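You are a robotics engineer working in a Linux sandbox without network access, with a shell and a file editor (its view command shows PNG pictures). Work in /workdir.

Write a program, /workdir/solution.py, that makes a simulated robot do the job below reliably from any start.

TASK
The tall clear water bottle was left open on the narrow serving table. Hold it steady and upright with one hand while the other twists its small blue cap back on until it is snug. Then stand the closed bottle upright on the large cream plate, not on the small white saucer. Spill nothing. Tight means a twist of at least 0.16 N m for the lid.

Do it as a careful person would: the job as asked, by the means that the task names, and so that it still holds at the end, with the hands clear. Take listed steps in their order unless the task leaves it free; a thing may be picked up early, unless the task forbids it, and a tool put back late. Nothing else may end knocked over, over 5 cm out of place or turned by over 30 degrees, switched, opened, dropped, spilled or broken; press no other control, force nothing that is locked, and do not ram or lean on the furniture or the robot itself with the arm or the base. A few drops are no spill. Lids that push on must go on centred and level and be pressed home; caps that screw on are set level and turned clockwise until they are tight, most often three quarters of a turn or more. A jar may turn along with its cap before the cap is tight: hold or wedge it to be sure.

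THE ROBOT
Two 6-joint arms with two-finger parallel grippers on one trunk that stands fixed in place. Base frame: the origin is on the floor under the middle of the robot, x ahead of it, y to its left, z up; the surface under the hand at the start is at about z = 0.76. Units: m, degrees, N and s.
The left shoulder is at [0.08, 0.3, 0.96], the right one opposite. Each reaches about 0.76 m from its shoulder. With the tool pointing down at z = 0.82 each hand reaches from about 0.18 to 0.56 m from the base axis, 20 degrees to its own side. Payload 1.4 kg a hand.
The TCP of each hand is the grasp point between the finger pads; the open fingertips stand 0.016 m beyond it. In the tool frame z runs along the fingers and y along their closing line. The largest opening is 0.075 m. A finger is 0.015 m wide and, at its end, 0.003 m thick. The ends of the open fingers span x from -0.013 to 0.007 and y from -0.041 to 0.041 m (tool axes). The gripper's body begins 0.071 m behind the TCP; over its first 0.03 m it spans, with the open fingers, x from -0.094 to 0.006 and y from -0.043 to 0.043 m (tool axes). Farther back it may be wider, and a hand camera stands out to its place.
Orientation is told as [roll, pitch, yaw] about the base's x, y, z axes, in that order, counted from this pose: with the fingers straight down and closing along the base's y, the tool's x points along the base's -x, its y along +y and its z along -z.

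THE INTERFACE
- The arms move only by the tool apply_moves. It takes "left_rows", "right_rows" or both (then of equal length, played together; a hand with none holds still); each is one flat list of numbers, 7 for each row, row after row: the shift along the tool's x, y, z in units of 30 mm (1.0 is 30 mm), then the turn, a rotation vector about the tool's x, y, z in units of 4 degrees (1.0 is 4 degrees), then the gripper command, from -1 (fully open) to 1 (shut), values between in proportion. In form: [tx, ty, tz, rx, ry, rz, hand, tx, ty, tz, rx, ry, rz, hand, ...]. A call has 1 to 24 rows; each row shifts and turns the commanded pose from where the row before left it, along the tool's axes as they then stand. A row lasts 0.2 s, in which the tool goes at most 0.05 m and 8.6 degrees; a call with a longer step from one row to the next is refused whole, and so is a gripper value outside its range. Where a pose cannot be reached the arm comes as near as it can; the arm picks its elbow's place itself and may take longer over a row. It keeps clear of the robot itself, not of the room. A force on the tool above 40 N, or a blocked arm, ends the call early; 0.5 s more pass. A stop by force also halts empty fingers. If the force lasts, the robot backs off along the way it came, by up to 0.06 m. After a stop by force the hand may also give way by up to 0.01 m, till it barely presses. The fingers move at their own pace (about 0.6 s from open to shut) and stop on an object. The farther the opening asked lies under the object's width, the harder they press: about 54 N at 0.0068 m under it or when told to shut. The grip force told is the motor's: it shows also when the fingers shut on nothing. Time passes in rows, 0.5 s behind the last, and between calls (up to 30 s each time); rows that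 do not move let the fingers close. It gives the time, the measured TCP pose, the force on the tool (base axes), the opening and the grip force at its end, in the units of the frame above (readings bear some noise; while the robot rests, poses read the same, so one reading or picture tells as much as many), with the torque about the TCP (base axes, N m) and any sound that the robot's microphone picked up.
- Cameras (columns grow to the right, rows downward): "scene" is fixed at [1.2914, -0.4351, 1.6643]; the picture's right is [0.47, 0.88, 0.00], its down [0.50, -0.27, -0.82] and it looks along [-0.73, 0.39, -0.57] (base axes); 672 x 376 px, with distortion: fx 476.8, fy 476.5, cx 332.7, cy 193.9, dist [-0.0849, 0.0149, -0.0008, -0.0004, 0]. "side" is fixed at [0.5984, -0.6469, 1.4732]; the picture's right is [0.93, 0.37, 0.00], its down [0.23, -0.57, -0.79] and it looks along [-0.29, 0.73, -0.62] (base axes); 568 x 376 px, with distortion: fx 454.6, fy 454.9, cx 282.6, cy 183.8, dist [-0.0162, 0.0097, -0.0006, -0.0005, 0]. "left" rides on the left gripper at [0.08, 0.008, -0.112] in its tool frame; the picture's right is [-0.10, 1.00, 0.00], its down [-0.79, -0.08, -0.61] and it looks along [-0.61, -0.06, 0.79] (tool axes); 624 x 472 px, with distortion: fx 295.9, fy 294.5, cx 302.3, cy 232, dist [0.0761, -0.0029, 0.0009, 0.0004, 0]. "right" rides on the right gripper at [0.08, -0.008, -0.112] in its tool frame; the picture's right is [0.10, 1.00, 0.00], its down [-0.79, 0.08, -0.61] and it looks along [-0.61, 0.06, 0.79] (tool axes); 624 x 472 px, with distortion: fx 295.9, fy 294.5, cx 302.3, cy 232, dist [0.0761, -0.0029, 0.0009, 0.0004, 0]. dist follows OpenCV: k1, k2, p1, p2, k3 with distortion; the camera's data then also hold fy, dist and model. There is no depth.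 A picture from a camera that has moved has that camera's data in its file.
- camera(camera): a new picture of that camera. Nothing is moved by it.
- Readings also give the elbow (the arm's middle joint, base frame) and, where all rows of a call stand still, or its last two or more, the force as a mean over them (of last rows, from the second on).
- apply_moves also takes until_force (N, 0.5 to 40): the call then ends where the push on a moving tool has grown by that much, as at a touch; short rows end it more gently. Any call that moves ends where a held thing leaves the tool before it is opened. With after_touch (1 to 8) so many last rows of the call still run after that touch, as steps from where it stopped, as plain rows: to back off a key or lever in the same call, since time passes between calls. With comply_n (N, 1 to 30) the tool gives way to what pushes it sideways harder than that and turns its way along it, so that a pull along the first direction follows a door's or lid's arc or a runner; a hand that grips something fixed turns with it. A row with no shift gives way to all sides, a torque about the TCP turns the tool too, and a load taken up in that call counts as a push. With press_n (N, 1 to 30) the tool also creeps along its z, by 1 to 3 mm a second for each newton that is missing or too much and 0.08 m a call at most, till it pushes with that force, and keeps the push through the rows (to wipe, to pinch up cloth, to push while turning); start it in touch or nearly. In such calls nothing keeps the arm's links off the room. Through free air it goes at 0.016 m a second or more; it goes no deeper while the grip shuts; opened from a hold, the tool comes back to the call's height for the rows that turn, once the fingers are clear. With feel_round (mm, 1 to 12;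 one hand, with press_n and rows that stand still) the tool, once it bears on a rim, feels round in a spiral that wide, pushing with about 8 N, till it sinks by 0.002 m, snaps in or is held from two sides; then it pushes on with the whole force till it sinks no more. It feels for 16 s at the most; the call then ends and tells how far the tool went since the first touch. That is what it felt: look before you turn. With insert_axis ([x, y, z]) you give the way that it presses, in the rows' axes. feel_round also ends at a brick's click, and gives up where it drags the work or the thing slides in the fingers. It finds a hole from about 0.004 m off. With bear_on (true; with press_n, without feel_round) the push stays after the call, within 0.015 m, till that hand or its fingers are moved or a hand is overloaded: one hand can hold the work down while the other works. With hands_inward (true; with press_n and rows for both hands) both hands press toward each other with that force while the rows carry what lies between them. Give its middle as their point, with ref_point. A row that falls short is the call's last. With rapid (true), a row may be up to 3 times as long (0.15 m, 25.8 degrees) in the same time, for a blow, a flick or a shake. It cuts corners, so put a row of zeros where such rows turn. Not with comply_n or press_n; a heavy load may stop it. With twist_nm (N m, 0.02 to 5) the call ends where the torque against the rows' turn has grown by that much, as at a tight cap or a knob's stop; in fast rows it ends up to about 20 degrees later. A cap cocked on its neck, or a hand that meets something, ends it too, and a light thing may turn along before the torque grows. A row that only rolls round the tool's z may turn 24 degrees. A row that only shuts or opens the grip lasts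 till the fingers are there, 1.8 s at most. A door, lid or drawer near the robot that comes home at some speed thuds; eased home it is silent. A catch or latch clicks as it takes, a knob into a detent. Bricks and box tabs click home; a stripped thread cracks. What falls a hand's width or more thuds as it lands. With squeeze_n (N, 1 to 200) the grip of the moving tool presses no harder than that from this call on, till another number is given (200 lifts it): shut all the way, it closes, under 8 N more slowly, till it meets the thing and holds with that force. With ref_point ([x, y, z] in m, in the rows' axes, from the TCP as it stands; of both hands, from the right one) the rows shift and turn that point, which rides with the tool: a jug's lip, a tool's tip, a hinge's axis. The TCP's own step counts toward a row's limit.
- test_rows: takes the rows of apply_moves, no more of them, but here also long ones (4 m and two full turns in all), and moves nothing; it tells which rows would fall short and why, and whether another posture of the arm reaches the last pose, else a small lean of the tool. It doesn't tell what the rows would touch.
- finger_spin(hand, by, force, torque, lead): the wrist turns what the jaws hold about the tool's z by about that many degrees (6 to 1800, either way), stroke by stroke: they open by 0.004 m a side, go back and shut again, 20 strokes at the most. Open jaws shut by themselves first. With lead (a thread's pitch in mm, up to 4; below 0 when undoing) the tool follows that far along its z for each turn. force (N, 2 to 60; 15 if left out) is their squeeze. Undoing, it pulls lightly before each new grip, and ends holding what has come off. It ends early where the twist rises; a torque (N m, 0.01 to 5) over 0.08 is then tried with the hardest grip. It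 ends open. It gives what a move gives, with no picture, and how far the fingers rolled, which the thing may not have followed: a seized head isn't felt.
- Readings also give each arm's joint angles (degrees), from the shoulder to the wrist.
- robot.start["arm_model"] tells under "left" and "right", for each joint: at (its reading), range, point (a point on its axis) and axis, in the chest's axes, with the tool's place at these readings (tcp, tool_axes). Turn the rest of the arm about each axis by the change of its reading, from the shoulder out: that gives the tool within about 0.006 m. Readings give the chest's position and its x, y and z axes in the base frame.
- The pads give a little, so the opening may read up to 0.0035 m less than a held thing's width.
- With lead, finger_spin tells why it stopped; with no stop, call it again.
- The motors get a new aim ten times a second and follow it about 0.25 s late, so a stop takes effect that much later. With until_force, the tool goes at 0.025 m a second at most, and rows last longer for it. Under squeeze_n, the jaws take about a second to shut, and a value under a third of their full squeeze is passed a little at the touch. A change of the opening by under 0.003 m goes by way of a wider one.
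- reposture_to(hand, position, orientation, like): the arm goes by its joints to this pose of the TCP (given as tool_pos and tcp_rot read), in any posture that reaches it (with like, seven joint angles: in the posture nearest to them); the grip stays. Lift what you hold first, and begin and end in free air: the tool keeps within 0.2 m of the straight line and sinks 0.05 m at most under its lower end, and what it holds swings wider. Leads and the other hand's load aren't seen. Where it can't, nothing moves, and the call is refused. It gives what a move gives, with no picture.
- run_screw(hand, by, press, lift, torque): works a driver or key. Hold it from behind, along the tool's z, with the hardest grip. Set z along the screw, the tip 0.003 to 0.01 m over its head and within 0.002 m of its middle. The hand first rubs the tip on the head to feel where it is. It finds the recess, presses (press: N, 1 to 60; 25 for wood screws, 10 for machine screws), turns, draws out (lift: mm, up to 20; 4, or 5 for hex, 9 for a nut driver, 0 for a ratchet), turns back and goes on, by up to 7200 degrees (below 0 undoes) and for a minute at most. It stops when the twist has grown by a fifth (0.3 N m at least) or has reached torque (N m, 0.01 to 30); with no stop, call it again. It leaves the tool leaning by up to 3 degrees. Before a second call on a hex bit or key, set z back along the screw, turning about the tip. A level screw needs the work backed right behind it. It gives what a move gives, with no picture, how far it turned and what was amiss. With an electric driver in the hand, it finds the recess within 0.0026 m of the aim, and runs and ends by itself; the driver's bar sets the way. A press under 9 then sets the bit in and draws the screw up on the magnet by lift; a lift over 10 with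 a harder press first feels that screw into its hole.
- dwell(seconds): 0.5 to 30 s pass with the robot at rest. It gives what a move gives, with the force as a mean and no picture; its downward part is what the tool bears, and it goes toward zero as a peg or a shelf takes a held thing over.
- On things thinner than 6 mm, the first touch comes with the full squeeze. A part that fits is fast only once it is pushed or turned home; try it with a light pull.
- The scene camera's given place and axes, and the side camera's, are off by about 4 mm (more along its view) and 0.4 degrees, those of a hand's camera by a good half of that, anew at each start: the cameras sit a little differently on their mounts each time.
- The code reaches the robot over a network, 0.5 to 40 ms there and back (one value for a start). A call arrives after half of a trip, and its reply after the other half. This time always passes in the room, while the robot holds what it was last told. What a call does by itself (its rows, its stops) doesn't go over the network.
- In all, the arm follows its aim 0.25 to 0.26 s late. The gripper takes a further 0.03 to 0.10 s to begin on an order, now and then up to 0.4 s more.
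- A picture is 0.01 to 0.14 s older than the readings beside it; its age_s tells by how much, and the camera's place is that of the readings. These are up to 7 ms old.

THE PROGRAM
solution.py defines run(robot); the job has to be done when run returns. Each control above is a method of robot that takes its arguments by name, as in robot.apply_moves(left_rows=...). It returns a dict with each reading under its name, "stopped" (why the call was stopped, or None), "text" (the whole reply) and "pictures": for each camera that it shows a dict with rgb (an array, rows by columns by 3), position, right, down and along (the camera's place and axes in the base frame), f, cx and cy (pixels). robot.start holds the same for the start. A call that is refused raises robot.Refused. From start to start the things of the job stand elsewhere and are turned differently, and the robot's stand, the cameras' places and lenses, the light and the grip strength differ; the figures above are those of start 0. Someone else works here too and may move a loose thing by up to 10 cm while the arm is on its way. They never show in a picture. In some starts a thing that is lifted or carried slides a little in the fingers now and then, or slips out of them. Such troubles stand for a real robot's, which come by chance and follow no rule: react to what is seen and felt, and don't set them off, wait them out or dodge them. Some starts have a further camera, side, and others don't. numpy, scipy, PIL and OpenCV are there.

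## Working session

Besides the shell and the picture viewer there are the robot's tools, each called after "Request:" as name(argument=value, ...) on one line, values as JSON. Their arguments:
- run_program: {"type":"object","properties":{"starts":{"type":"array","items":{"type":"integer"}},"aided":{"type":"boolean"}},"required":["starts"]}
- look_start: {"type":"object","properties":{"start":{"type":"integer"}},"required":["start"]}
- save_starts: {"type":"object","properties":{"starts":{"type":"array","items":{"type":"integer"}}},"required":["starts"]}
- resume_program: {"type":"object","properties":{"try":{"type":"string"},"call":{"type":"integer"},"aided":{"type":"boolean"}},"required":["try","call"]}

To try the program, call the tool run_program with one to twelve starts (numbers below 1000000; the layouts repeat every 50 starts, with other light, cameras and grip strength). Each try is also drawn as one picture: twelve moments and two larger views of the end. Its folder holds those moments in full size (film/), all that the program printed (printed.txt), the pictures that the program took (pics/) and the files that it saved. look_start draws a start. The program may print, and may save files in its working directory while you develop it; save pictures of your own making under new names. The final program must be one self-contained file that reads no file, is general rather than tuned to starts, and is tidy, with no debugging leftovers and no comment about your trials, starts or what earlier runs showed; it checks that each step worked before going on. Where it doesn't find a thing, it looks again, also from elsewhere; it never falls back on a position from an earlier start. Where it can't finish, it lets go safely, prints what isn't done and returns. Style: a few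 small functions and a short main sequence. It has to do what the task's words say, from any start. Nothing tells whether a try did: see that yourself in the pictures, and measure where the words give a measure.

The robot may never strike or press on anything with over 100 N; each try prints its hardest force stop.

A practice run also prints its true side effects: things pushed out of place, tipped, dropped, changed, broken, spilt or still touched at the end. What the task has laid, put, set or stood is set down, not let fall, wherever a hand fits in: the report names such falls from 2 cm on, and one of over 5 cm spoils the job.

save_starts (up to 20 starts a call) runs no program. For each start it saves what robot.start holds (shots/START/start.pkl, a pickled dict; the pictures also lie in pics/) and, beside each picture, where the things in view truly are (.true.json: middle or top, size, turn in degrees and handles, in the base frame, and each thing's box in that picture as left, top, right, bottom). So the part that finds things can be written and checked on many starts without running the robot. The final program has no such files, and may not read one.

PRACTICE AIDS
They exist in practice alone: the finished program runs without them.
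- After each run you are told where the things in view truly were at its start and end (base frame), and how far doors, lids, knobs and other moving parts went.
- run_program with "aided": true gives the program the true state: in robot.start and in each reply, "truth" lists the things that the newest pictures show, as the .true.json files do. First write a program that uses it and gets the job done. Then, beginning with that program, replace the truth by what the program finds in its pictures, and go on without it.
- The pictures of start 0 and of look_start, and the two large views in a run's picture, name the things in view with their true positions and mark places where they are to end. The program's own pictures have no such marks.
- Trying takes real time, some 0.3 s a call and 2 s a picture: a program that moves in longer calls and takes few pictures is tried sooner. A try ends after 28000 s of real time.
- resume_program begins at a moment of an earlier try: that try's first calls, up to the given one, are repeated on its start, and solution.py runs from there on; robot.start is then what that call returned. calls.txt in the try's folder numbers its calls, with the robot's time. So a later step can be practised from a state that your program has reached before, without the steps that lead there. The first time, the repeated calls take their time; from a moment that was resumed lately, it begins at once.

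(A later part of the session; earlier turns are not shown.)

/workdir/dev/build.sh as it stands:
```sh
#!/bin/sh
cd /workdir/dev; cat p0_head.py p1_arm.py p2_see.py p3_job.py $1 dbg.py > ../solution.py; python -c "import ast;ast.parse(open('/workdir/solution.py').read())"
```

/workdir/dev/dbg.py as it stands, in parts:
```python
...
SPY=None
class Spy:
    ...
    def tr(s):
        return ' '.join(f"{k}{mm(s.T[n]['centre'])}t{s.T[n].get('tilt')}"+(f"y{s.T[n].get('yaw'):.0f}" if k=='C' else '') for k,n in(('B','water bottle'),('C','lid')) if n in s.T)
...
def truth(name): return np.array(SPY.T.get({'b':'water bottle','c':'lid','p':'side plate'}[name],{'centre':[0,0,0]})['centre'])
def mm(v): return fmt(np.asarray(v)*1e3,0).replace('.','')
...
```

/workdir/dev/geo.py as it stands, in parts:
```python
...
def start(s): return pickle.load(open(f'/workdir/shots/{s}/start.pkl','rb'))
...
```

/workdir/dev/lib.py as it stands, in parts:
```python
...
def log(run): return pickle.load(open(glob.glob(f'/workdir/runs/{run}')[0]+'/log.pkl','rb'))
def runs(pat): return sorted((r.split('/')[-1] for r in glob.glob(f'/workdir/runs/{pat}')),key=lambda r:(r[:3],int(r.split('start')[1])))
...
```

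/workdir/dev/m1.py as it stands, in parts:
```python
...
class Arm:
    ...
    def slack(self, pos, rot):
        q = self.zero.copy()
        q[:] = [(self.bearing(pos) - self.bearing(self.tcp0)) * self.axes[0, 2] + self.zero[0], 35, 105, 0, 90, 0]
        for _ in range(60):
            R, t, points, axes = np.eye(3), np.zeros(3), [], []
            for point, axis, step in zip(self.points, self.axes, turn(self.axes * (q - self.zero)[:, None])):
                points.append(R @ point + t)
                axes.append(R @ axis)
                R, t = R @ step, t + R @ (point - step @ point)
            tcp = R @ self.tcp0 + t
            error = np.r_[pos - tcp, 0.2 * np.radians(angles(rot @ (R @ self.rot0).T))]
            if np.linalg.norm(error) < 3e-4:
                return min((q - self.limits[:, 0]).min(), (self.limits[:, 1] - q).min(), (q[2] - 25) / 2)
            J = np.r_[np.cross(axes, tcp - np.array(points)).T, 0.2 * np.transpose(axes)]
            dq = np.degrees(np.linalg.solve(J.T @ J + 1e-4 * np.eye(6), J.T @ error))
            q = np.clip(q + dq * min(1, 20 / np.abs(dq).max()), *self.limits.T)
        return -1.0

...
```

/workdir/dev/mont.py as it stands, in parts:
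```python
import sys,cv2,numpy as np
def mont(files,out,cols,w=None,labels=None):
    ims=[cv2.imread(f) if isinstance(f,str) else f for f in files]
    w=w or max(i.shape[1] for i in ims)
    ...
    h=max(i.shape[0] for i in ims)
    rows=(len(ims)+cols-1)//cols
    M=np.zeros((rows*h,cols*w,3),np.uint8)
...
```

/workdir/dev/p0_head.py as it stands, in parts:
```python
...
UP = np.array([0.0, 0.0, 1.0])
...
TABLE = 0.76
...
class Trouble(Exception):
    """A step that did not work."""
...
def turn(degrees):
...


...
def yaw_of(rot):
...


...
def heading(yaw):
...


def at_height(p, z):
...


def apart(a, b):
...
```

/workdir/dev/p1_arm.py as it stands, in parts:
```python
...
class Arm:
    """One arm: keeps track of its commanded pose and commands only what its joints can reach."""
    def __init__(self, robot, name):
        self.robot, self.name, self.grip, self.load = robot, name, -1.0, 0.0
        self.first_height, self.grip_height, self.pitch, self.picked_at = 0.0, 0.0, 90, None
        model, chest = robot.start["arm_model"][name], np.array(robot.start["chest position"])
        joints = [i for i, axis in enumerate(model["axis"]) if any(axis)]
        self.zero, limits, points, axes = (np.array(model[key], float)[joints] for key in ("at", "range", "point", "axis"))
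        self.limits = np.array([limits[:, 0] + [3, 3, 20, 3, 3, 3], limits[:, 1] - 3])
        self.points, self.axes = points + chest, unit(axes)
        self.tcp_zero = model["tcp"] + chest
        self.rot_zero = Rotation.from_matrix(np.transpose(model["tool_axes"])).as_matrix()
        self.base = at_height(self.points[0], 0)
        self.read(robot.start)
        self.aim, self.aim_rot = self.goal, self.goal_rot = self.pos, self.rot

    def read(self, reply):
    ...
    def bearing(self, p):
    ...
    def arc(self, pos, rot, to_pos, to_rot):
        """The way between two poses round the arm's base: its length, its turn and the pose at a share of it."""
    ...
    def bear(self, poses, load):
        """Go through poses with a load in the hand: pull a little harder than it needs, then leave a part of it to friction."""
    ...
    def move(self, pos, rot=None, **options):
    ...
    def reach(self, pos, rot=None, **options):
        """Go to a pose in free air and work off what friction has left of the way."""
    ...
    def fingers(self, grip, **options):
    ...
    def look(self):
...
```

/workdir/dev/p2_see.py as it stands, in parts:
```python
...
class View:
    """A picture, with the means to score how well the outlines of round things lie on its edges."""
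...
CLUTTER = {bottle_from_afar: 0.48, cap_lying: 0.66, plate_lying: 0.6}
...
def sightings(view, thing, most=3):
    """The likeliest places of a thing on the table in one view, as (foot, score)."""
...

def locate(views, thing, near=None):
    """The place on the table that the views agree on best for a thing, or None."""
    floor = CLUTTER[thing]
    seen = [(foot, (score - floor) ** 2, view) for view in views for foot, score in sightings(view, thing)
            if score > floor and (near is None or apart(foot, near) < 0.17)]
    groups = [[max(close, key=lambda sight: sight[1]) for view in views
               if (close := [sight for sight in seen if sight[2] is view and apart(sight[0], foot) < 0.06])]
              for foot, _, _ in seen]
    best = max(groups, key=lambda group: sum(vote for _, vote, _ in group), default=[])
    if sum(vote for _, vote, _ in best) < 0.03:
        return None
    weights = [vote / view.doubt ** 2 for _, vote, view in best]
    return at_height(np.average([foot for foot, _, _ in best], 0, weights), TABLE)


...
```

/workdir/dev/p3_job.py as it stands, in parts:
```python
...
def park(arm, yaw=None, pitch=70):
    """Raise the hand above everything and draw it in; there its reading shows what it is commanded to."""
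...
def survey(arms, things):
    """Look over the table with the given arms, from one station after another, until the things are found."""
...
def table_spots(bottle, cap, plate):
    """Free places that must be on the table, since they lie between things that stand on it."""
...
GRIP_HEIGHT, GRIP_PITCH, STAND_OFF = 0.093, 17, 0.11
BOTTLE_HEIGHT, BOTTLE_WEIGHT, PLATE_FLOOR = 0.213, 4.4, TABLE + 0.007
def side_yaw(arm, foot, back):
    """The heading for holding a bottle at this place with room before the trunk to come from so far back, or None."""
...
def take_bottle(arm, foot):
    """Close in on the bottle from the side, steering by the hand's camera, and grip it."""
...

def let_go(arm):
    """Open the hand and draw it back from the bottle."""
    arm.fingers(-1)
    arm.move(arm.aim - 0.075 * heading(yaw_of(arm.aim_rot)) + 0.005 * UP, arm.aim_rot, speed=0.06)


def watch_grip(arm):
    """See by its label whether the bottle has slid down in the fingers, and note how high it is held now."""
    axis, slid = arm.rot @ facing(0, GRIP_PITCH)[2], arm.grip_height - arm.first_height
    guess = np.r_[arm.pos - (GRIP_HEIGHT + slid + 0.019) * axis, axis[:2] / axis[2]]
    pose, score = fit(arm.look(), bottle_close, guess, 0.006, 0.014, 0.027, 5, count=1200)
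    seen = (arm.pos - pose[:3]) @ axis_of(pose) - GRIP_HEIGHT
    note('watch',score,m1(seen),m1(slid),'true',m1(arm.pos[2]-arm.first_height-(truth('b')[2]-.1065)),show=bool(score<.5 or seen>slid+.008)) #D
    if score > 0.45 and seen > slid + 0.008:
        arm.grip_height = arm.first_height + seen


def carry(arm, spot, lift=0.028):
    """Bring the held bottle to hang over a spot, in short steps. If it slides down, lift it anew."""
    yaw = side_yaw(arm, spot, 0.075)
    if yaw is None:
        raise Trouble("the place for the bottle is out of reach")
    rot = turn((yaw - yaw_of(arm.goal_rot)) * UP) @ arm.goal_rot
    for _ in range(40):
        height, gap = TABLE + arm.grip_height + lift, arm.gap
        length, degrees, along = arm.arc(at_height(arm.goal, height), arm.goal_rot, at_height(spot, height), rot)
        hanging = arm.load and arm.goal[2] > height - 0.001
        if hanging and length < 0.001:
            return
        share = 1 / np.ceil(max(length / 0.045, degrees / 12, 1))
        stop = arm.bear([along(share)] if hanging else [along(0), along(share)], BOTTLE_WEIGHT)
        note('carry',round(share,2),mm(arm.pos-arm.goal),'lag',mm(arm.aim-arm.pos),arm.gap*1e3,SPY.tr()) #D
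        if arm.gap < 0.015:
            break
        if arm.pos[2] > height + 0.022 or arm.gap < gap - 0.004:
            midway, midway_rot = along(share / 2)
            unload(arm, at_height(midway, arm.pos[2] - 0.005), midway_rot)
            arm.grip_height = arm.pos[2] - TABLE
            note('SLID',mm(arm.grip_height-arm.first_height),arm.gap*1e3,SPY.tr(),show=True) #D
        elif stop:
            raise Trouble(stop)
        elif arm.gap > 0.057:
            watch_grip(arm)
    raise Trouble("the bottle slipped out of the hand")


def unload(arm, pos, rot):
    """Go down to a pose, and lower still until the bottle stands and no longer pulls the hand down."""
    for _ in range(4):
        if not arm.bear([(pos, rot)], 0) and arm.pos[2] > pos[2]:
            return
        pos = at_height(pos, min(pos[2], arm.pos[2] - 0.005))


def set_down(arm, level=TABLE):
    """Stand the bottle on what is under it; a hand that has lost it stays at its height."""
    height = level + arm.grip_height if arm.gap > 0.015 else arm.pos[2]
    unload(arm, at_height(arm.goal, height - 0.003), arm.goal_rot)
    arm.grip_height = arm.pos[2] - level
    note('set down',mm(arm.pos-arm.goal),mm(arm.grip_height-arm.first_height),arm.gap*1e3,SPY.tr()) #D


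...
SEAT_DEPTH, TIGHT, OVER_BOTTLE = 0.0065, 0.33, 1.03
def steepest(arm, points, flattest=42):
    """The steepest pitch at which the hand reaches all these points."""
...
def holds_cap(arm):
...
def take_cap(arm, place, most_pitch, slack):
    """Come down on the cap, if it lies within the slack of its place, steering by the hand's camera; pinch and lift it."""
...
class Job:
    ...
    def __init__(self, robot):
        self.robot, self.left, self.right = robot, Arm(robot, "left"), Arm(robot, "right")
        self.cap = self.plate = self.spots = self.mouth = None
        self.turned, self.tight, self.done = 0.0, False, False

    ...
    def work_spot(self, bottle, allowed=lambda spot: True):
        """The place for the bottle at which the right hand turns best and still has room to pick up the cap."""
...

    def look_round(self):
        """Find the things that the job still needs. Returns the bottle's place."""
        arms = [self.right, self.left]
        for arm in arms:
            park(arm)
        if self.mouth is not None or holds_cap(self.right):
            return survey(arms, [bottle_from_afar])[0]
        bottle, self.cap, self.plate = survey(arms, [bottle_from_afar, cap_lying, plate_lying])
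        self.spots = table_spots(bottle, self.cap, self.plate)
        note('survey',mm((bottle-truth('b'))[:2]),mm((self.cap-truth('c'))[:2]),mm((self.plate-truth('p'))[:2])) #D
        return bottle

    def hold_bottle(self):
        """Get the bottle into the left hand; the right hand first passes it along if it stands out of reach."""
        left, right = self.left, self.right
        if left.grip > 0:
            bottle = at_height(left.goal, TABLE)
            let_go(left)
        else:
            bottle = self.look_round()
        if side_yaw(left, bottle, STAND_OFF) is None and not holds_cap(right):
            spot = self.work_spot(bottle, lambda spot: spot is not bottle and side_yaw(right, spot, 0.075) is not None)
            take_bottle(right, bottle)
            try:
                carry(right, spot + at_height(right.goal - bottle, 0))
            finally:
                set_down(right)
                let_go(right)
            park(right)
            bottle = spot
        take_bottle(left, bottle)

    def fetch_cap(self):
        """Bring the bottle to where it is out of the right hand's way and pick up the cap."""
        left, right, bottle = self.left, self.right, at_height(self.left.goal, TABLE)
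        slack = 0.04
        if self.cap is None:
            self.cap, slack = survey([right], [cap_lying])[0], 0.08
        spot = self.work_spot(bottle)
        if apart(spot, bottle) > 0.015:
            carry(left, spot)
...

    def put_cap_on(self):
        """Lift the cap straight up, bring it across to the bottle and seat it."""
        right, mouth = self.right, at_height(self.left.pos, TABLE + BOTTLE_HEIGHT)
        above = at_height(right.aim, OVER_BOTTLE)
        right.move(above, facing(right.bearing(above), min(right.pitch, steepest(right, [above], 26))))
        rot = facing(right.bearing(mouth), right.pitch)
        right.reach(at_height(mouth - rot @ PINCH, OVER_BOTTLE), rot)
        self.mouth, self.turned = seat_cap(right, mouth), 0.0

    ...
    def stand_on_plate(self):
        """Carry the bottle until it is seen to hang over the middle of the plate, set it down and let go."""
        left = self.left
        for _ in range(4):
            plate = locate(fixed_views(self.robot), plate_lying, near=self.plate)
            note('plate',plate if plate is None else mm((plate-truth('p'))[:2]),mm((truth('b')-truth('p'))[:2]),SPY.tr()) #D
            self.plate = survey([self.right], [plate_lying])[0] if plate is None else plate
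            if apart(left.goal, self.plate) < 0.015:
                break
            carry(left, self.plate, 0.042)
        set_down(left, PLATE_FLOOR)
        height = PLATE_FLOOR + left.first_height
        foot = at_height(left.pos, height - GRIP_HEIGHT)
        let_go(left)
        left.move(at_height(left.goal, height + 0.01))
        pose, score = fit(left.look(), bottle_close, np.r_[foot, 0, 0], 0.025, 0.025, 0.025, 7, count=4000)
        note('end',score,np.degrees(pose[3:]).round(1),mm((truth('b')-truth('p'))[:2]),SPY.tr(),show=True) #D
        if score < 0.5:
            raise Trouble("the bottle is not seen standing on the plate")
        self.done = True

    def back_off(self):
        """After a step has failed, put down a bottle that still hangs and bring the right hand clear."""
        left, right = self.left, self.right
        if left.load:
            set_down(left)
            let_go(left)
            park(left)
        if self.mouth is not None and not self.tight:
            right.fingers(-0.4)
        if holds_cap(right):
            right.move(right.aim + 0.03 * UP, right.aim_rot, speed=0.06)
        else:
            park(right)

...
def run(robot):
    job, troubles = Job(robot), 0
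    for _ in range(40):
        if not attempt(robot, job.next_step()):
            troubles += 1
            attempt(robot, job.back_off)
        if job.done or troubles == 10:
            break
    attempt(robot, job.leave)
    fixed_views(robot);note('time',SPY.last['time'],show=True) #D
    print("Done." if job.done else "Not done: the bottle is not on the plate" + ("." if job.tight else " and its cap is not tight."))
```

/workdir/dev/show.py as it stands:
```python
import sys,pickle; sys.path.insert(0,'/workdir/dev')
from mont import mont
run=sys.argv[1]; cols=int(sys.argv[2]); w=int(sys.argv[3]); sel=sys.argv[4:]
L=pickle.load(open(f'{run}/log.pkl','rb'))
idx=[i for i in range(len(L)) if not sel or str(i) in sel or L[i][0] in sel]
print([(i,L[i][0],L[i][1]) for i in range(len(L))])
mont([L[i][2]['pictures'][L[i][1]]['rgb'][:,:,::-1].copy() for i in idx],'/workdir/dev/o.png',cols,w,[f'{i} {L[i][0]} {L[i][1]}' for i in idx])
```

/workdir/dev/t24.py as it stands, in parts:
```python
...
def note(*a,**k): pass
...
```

```bash
cd /workdir/dev; sed -n 44,50p ../runs/042_start201/calls.txt | cut -c1-150; cat > x_test.py <<'E'

def run(robot):
    robot.start.update(robot.dwell(seconds=.5))
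    left=Arm(robot,'left'); left.grip=1
    left.fingers(1,squeeze_n=200)
    note('grip',left.gap*1e3,SPY.last['left_finger_force'],mm(left.pos),SPY.tr(),show=True)
    left.first_height=left.grip_height=left.pos[2]-TABLE
    p0=left.pos
    for k in range(3):
        left.bear([(p0+.028*UP,left.goal_rot)],BOTTLE_WEIGHT)
        left.look()
        note('up',left.gap*1e3,SPY.last['left_finger_force'],mm(left.pos),SPY.tr(),show=True)
        if left.gap<.055: break
        unload(left,p0-.003*UP,left.goal_rot)
        note('down',left.gap*1e3,SPY.last['left_finger_force'],mm(left.pos),SPY.tr(),show=True)
E
./build.sh x_test.py
```

```text
44 66.0 s apply_moves
45 67.2 s apply_moves
46 70.6 s apply_moves
47 72.2 s apply_moves
48 75.3 s apply_moves
49 77.2 s apply_moves
50 79.6 s apply_moves
```

Request:
resume_program(try="042_start201", call=45, aided=true)

```text
start 201: the program ran to its end; ended at 83 s after 11 calls; force stops 0; side effects: water bottle is still touched; picture: runs/043_start201/film.png
truly, at the start (base frame, m): water bottle middle [0.442, -0.275, 0.866], turned 6.0 degrees; side plate middle [0.414, 0.141, 0.77], turned 5.0 degrees; lid middle [0.438, -0.34, 0.766], turned -90.0 degrees
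truly, at the end (base frame, m): water bottle middle [0.438, -0.281, 0.867], turned -5.0 degrees; side plate middle [0.414, 0.141, 0.77], turned 5.0 degrees; lid middle [0.438, -0.34, 0.766], turned -90.0 degrees; cloth napkin middle [0.823, -0.251, 0.768]
[2 p-1] grip 62.5 51.5 [437,-282,874] B[443,-278,867]t1 C[438,-340,766]t0y-90
[4 p0] up 62.5 52.1 [435,-284,879] B[439,-280,867]t2 C[438,-340,766]t0y-90
[5 p0] down 62.5 51.8 [434,-284,874] B[439,-280,867]t0 C[438,-340,766]t0y-90
[7 p1] up 62.5 51.3 [435,-284,879] B[439,-281,867]t2 C[438,-340,766]t0y-90
[8 p1] down 62.5 51.7 [433,-284,874] B[439,-281,867]t0 C[438,-340,766]t0y-90
[10 p2] up 62.5 51.7 [434,-285,879] B[438,-282,867]t2 C[438,-340,766]t0y-90
[11 p2] down 62.5 51.9 [433,-284,874] B[438,-281,867]t0 C[438,-340,766]t0y-90
```

```bash
cd /workdir/dev; cat > x_test.py <<'E'

def run(robot):
    left=Arm(robot,'left') if False else None
    robot.start.update(robot.dwell(seconds=.5))
    left=Arm(robot,'left'); left.grip=1
    left.fingers(1,squeeze_n=SQ)
    note('grip',left.gap*1e3,SPY.last['left_finger_force'],mm(left.pos),SPY.tr(),show=True)
    left.first_height=left.grip_height=left.pos[2]-TABLE
    try:
        carry(left,np.array([.40,-.17,TABLE])); set_down(left)
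    except Trouble as t: print(t)
    note('end',left.gap*1e3,SPY.last['left_finger_force'],mm(left.pos),SPY.tr(),show=True)
    print(open('notes.txt').read()[-1200:])
SQ=200
E
./build.sh x_test.py
```

```text
(no output)
```

Request:
resume_program(try="042_start201", call=45, aided=true)

```text
start 201: the program ran to its end; ended at 82 s after 10 calls; force stops 0; side effects: water bottle is still touched; picture: runs/044_start201/film.png
truly, at the start (base frame, m): water bottle middle [0.442, -0.275, 0.866], turned 6.0 degrees; side plate middle [0.414, 0.141, 0.77], turned 5.0 degrees; lid middle [0.438, -0.34, 0.766], turned -90.0 degrees
truly, at the end (base frame, m): water bottle middle [0.401, -0.172, 0.867], turned -4.0 degrees; side plate middle [0.414, 0.141, 0.77], turned 5.0 degrees; lid middle [0.438, -0.34, 0.766], turned -90.0 degrees; cloth napkin middle [0.823, -0.251, 0.768]
[2 p-1] grip 62.5 51.5 [437,-282,874] B[443,-278,867]t1 C[438,-340,766]t0y-90
[10 p2] end 62.5 51.6 [398,-174,871] B[401,-172,867]t0 C[438,-340,766]t0y-90
[2 p-1] grip 62.5 51.5 [437,-282,874] B[443,-278,867]t1 C[438,-340,766]t0y-90
[3 p-1] carry 0.33 [-4,-2,-25] lag [11,-9,66] 62.5 B[423,-245,867]t2 C[438,-340,766]t0y-90
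[4 p0] watch 0.75 2.7 0.0 true 2.3
[5 p0] carry 0.5 [-3,-2,-23] lag [11,-9,61] 62.5 B[412,-207,871]t3 C[438,-340,766]t0y-90
[6 p1] watch 0.72 2.3 0.0 true 0.8
[7 p1] carry 1.0 [-4,-2,-21] lag [12,-8,57] 62.5 B[398,-170,874]t2 C[438,-340,766]t0y-90
[8 p2] watch 0.76 2.7 0.0 true -0.5
[10 p2] set down [-2,-4,5] -3 62.5 B[401,-172,867]t0 C[438,-340,766]t0y-90
[10 p2] end 62.5 51.6 [398,-174,871] B[401,-172,867]t0 C[438,-340,766]t0y-90
```

```bash
cd /workdir/dev; sed -i 's/^SQ=200/SQ=40/' x_test.py; ./build.sh x_test.py
```

```text
(no output)
```

Request:
resume_program(try="042_start201", call=45, aided=true)

```text
start 201: the program ran to its end; ended at 79 s after 9 calls; force stops 0; side effects: water bottle is still touched; picture: runs/045_start201/film.png
truly, at the start (base frame, m): water bottle middle [0.442, -0.275, 0.866], turned 6.0 degrees; side plate middle [0.414, 0.141, 0.77], turned 5.0 degrees; lid middle [0.438, -0.34, 0.766], turned -90.0 degrees
truly, at the end (base frame, m): water bottle middle [0.4, -0.172, 0.867], turned -3.0 degrees; side plate middle [0.414, 0.141, 0.77], turned 5.0 degrees; lid middle [0.438, -0.34, 0.766], turned -90.0 degrees; cloth napkin middle [0.823, -0.251, 0.768]
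[2 p-1] grip 62.7 36.7 [436,-282,874] B[443,-278,867]t1 C[438,-340,766]t0y-90
[9 p2] end 62.7 36.4 [397,-174,872] B[400,-172,867]t0 C[438,-340,766]t0y-90
[2 p-1] grip 62.7 36.7 [436,-282,874] B[443,-278,867]t1 C[438,-340,766]t0y-90
[3 p-1] carry 0.33 [-4,-1,-25] lag [12,-10,66] 62.7 B[423,-244,867]t3 C[438,-340,766]t0y-90
[4 p0] watch 0.75 2.7 0.0 true 2.3
[5 p0] carry 0.5 [-3,-2,-23] lag [11,-9,61] 62.7 B[412,-207,871]t3 C[438,-340,766]t0y-90
[6 p1] watch 0.73 3.1 0.0 true 0.8
[7 p1] carry 1.0 [-4,-2,-21] lag [12,-8,57] 62.7 B[399,-170,873]t3 C[438,-340,766]t0y-90
[8 p2] watch 0.73 2.8 0.0 true 0.3
[9 p2] set down [-3,-4,0] -3 62.7 B[400,-172,867]t0 C[438,-340,766]t0y-90
[9 p2] end 62.7 36.4 [397,-174,872] B[400,-172,867]t0 C[438,-340,766]t0y-90
```

```bash
cd /workdir/dev; grep -h SLID ../runs/0[234]*/notes.txt | cut -c1-60; sed -n '/turned/,$p' ../runs/042_start224/notes.txt | cut -c1-150; python - <<'E'
import pickle
L=pickle.load(open('../runs/042_start224/log.pkl','rb'))
print([(i,w,c) for i,(w,c,r) in enumerate(L) if i>52 and i<62])
E
python show.py ../runs/042_start224 2 780 47 55 56 57 58 59 > /dev/null
```

```text
[41 p12] SLID 47 61.8 B[526,-334,867]t2 C[480,-460,766]t0y-9
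[171 p36] SLID 97 28.3 B[437,-197,867]t0 C[437,-197,970]t0y3
[216 p42] SLID 96 27.9 B[492,-140,867]t0 C[492,-141,970]t1y1
[299 p69] SLID 99 27.8 B[469,-199,867]t2 C[467,-197,971]t2y3
[47 p13] SLID 63 47.7 B[441,54,867]t2 C[617,62,766]t0y-45
[47 p12] SLID 80 36.2 B[441,-276,867]t0 C[438,-340,766]t0y-9
[49 p12] SLID 117 24.8 B[430,-241,867]t1 C[438,-340,766]t0y-
[108 p26] SLID 83 33.9 B[429,-241,867]t3 C[438,-340,766]t0y-
[110 p26] SLID 92 26.7 B[414,-200,868]t6 C[438,-340,766]t0y-
[237 p52] SLID 97 29.0 B[393,-164,868]t5 C[394,-156,971]t5y2
[228 p46] turned 269.88
[231 p46] RESYNC right [-9,0,0]
[234 p48] plate [2,3] [123,-255] B[487,108,867]t1 C[488,107,970]t1y74
[235 p48] carry 0.12 [-2,-0,-9] lag [15,-5,37] 63.8 B[479,148,898]t3 C[484,147,1001]t3y84
[236 p49] watch 0.74 -0.3 -1.3 true 0.0
[237 p49] carry 0.14 [-2,1,-11] lag [16,-5,36] 63.8 B[471,188,897]t3 C[476,188,1000]t3y94
[238 p50] watch 0.7 -1.1 -1.3 true -0.6
[239 p50] carry 0.17 [-0,-0,-7] lag [13,-3,31] 63.8 B[461,225,900]t2 C[464,225,1004]t2y104
[240 p51] watch 0.74 -2.0 -1.3 true 0.0
[241 p51] carry 0.2 [-1,-0,-7] lag [13,-2,28] 63.8 B[446,259,900]t2 C[450,260,1004]t2y114
[242 p52] watch 0.64 -1.3 -1.3 true 0.3
[243 p52] carry 0.25 [-1,0,-6] lag [12,-2,25] 63.8 B[429,291,901]t2 C[432,292,1004]t2y124
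[244 p53] watch 0.64 -2.6 -1.3 true 0.2
[245 p53] carry 0.33 [-1,1,-6] lag [11,-1,22] 63.8 B[409,319,901]t2 C[412,322,1004]t2y134
[246 p54] watch 0.62 -0.1 -1.3 true 0.7
[247 p54] carry 0.5 [0,0,-4] lag [8,1,18] 63.8 B[388,344,901]t3 C[390,349,1005]t3y144
[248 p55] watch 0.64 -2.1 -1.3 true 2.0
[249 p55] carry 1.0 [-2,-0,-6] lag [8,2,18] 63.8 B[363,367,899]t3 C[365,372,1002]t3y154
[250 p56] watch 0.69 -1.6 -1.3 true 2.3
[252 p58] plate None [-1,4] B[363,367,898]t3 C[365,372,1002]t3y154
[266 p66] TROUBLE not everything was found on the table B[363,367,899]t3 C[365,372,1002]t3y154
[267 p66] set down [4,5,12] 8 63.8 B[368,372,873]t2 C[366,376,977]t2y156
[(53, 'watch_grip', 'left'), (54, 'watch_grip', 'left'), (55, 'watch_grip', 'left'), (56, 'watch_grip', 'left'), (57, 'stand_on_plate', 'scene'), (58, 'stand_on_plate', 'side'), (59, 'survey', 'scene'), (60, 'survey', 'side'), (61, 'survey', 'right')]
```

View /workdir/dev/o.png

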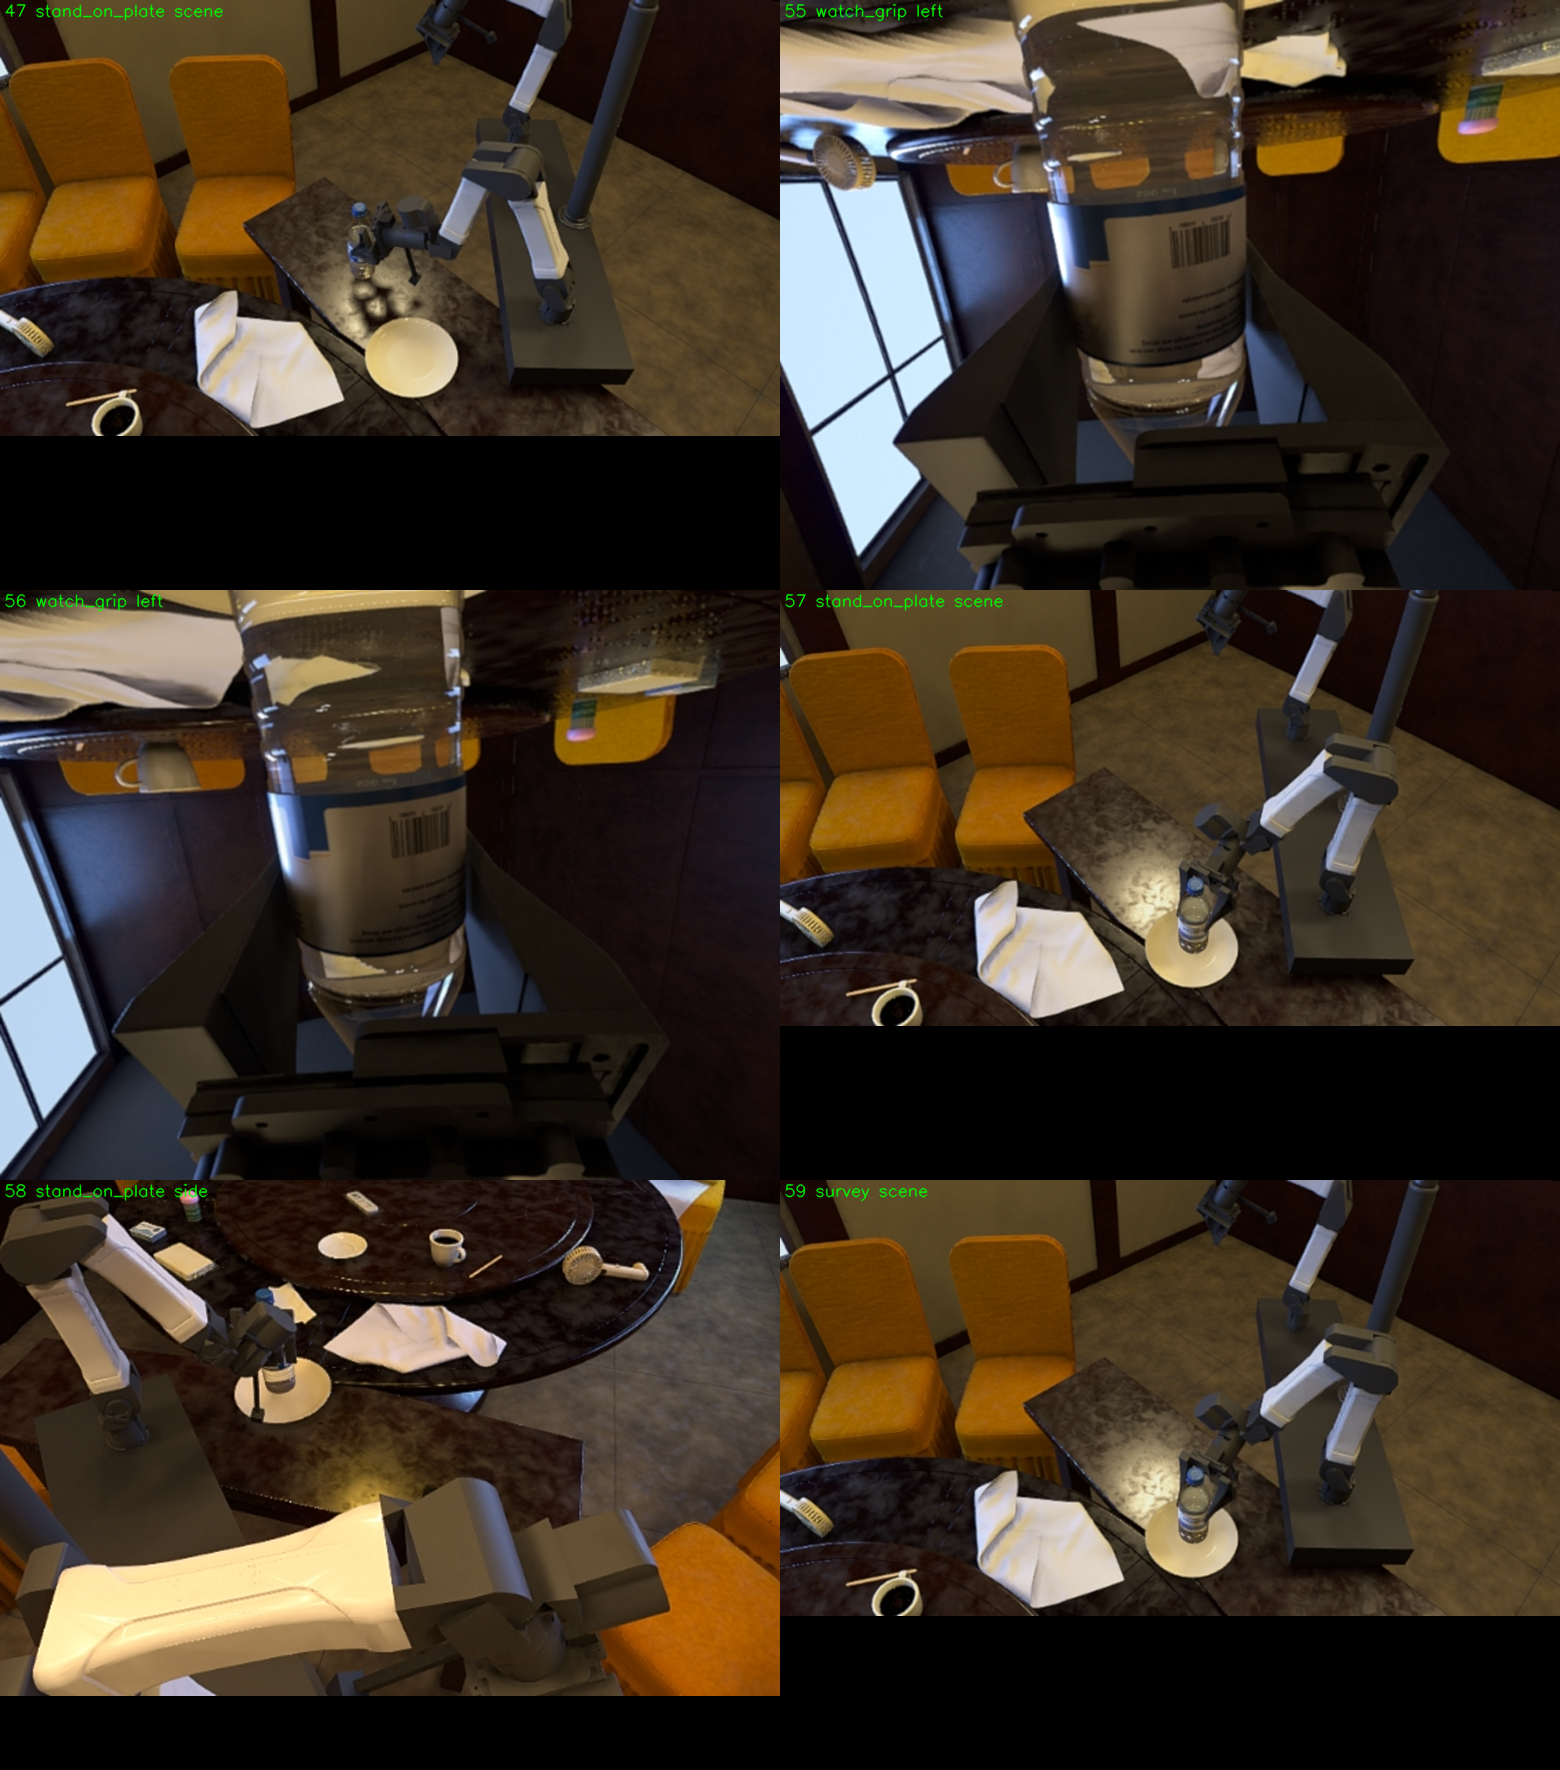

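```bash
cd /workdir/dev; cat > t45.py <<'E'
from lib import *
for run in runs('04[12]*'):
  L=log(run); out=[]
  for i,(who,cam,r) in enumerate(L):
    if who=='stand_on_plate' and cam in('scene','side'):
      v=View(r['pictures'][cam],.012); p=np.array(r['T']['side plate']['centre'])
      S=[(apart(f,p),s) for f,s in sightings(v,plate_lying) if apart(f,p)<.17]
      out.append(f"{i}{cam[:2]} "+','.join(f"{s:.2f}@{d*1e3:.0f}" for d,s in S))
  print(run,' | '.join(out),flush=True)
E
timeout 400 python t45.py
```

```text
041_start152 42sc 0.97@6 | 43si 0.97@7 | 57sc 0.58@8,0.37@134 | 58si 0.82@8
041_start153 43sc 0.53@14 | 44si 0.92@7 | 59sc  | 60si 0.93@5 | 71sc 0.70@4 | 72si 0.81@12
041_start163 47sc 0.96@7 | 48si 0.98@5 | 67sc 0.77@8 | 68si 0.73@8
041_start176 46sc 0.63@21 | 47si 0.98@10 | 59sc 0.91@13 | 60si 0.94@8
041_start194 52sc 0.97@11 | 53si 0.98@8 | 60sc 0.91@11 | 61si 0.81@7
041_start196 
042_start196 
042_start200 34sc 0.98@11 | 35si 0.82@1 | 45sc 0.88@12 | 46si 0.93@3
042_start201 51sc 0.98@4 | 52si 0.97@2 | 53sc 0.91@5 | 54si 0.86@4
042_start202 46sc 0.96@3 | 47si 0.98@6 | 61sc 0.80@6 | 62si 0.87@4
042_start203 42sc 0.97@10 | 43si 0.98@1 | 54sc 0.89@10 | 55si 0.86@8
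042_start213 47sc 0.98@12 | 48si 0.97@11 | 66sc 0.84@13 | 67si 0.84@6
042_start217 32sc 0.97@2 | 33si 0.96@6 | 42sc 0.82@2 | 43si 0.84@6
042_start224 47sc 0.91@3 | 48si  | 57sc 0.54@4,0.39@115 | 58si 0.73@2
```

```bash
cd /workdir/dev; python - <<'E'
s=open('p2_see.py').read()
s=s.replace('''def locate(views, thing, near=None):
    """The place on the table that the views agree on best for a thing, or None."""
    floor = CLUTTER[thing]
''','''def locate(views, thing, near=None, hidden=0.0):
    """The place on the table that the views agree on best for a thing of which a share may be hidden, or None."""
    floor = CLUTTER[thing] * (1 - hidden)
''')
open('p2_see.py','w').write(s)

s=open('p1_arm.py').read()
s=s.replace("self.first_height, self.grip_height, self.pitch, self.picked_at = 0.0, 0.0, 90, None","self.first_height, self.grip_height, self.slips, self.pitch, self.picked_at = 0.0, 0.0, 0, 90, None")
open('p1_arm.py','w').write(s)

s=open('p3_job.py').read()
a=s.index('def let_go'); b=s.index('def watch_grip')
s=s[:a]+'''def let_go(arm):
    """Stand the bottle if it hangs, open the hand and draw it back."""
    if arm.load:
        set_down(arm)
    arm.fingers(-1)
    arm.move(arm.aim - 0.075 * heading(yaw_of(arm.aim_rot)) + 0.005 * UP, arm.aim_rot, speed=0.06)


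'''+s[b:]
a=s.index('def carry'); b=s.index('def unload')
s=s[:a]+'''def carry(arm, spot, onto_plate=False):
    """Bring the held bottle to hang low over a spot, in short steps, watching the grip after each."""
    yaw = side_yaw(arm, spot, 0.075)
    if yaw is None:
        raise Trouble("the place for the bottle is out of reach")
    rot, weight, stop = turn((yaw - yaw_of(arm.goal_rot)) * UP) @ arm.goal_rot, BOTTLE_WEIGHT, None
    for _ in range(40):
        height, gap = TABLE + arm.grip_height + (0.04 if onto_plate else 0.025), arm.gap
        length, degrees, along = arm.arc(at_height(arm.goal, height), arm.goal_rot, at_height(spot, height), rot)
        hanging = arm.load and arm.goal[2] > height - 0.001
        if hanging and length < 0.001:
            return
        share = 1 / np.ceil(max(length / 0.045, degrees / 12)) if hanging else 0
        stop = arm.bear([along(0), along(share)] if stop else [along(share)], weight)
        note('carry',round(share,2),weight,mm(arm.pos-arm.goal),'lag',mm(arm.aim-arm.pos),arm.gap*1e3,SPY.tr()) #D
        if arm.pos[2] > height + 0.022 or arm.gap < gap - 0.004:
            catch_slip(arm, *along(share / 2), on_rim=onto_plate and 0.04 < apart(arm.pos, spot) < 0.14)
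        elif not stop:
            weight = np.clip(weight + 40 * (height - 0.005 - arm.pos[2]), 3.8, 5.8)
            watch_grip(arm)
    raise Trouble("the bottle did not get to its place")


def catch_slip(arm, pos, rot, on_rim):
    """The bottle has slid down and stands near a pose. Give it up for a new grip, unless it is safer to keep hold."""
    arm.slips += 1
    if arm.gap < 0.018:
        arm.bear([(arm.pos + 0.02 * UP, arm.rot)], 0)
    else:
        unload(arm, at_height(pos, arm.pos[2] - 0.005), rot)
    arm.grip_height = arm.pos[2] - TABLE
    note('SLID',mm(arm.grip_height-arm.first_height),arm.gap*1e3,SPY.tr(),show=True) #D
    if arm.gap < 0.018 or (arm.slips < 5 and not on_rim and side_yaw(arm, pos, STAND_OFF) is not None):
        raise Trouble("the bottle slipped in the hand")


'''+s[b:]
s=s.replace('''    """See by its label whether the bottle has slid down in the fingers, and note how high it is held now."""
''','''    """See by its label whether the bottle has slid down in the fingers, and note how high it is held now."""
    if arm.gap < 0.057:
        return
''')
a=s.index('def set_down'); b=s.index("    note('set down'")
s=s[:a]+'''def set_down(arm, level=TABLE):
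    """Stand the bottle on what is under it."""
    unload(arm, at_height(arm.goal, level + arm.grip_height - 0.003), arm.goal_rot)
    arm.grip_height = arm.pos[2] - level
'''+s[b:]
s=s.replace("self.turned, self.tight, self.done = 0.0, False, False","self.turned, self.cap_tried, self.tight, self.done = 0.0, False, False, False")
a=s.index('    def look_round'); b=s.index('    def put_cap_on')
s=s[:a]+'''    def look_round(self):
        """Find the things that the job still needs. Returns the bottle's place."""
        arms = [self.right, self.left]
        for arm in arms:
            park(arm)
        if self.mouth is not None or holds_cap(self.right):
            bottle, self.plate = survey(arms, [bottle_from_afar, plate_lying])
        else:
            bottle, self.cap, self.plate = survey(arms, [bottle_from_afar, cap_lying, plate_lying])
            self.spots = table_spots(bottle, self.cap, self.plate)
        note('survey',mm((bottle-truth('b'))[:2]),mm((self.cap-truth('c'))[:2]),mm((self.plate-truth('p'))[:2])) #D
        return bottle

    def hold_bottle(self):
        """Get the bottle into the left hand; the right hand first passes it along if it stands out of reach."""
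        left, right = self.left, self.right
        if left.grip > 0:
            bottle = at_height(left.goal, TABLE)
            let_go(left)
        else:
            bottle = self.look_round()
        if self.tight and apart(bottle, self.plate) < 0.04:
            self.done = True
            return
        if side_yaw(left, bottle, STAND_OFF) is None and not holds_cap(right):
            spot = self.work_spot(bottle, lambda spot: spot is not bottle and side_yaw(right, spot, 0.075) is not None)
            take_bottle(right, bottle)
            try:
                carry(right, spot + at_height(right.goal - bottle, 0))
            finally:
                let_go(right)
            park(right)
            bottle = spot
        take_bottle(left, bottle)

    def fetch_cap(self):
        """Bring the bottle to where it is out of the right hand's way and pick up the cap."""
        left, right, bottle = self.left, self.right, at_height(self.left.goal, TABLE)
        if self.cap_tried:
            self.cap = survey([right], [cap_lying])[0]
        spot = self.work_spot(bottle)
        if apart(spot, bottle) > 0.015:
            carry(left, spot)
            return set_down(left)
        slack, self.cap_tried = 0.08 if self.cap_tried else 0.04, True
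        take_cap(right, self.cap, steepest(right, [at_height(bottle + 0.015 * heading(right.bearing(bottle)), OVER_BOTTLE)]), slack)

'''+s[b:]
s=s.replace("plate_lying, near=self.plate)","plate_lying, self.plate, hidden=0.4)")
s=s.replace('''            self.plate = survey([self.right], [plate_lying])[0] if plate is None else plate
            if apart(left.goal, self.plate) < 0.015:
                break
            carry(left, self.plate, 0.042)''','''            self.plate = self.plate if plate is None else plate
            if apart(left.goal, self.plate) < 0.015:
                break
            carry(left, self.plate, onto_plate=True)''')
s=s.replace('''        if left.load:
            set_down(left)
            let_go(left)
            park(left)
''','''        if left.load:
            let_go(left)
            park(left)
''')
s=s.replace("for _ in range(40):\n        if not attempt","for _ in range(60):\n        if not attempt").replace("troubles == 10","troubles == 16")
open('p3_job.py','w').write(s)
E
./build.sh
```

```text
(no output)
```

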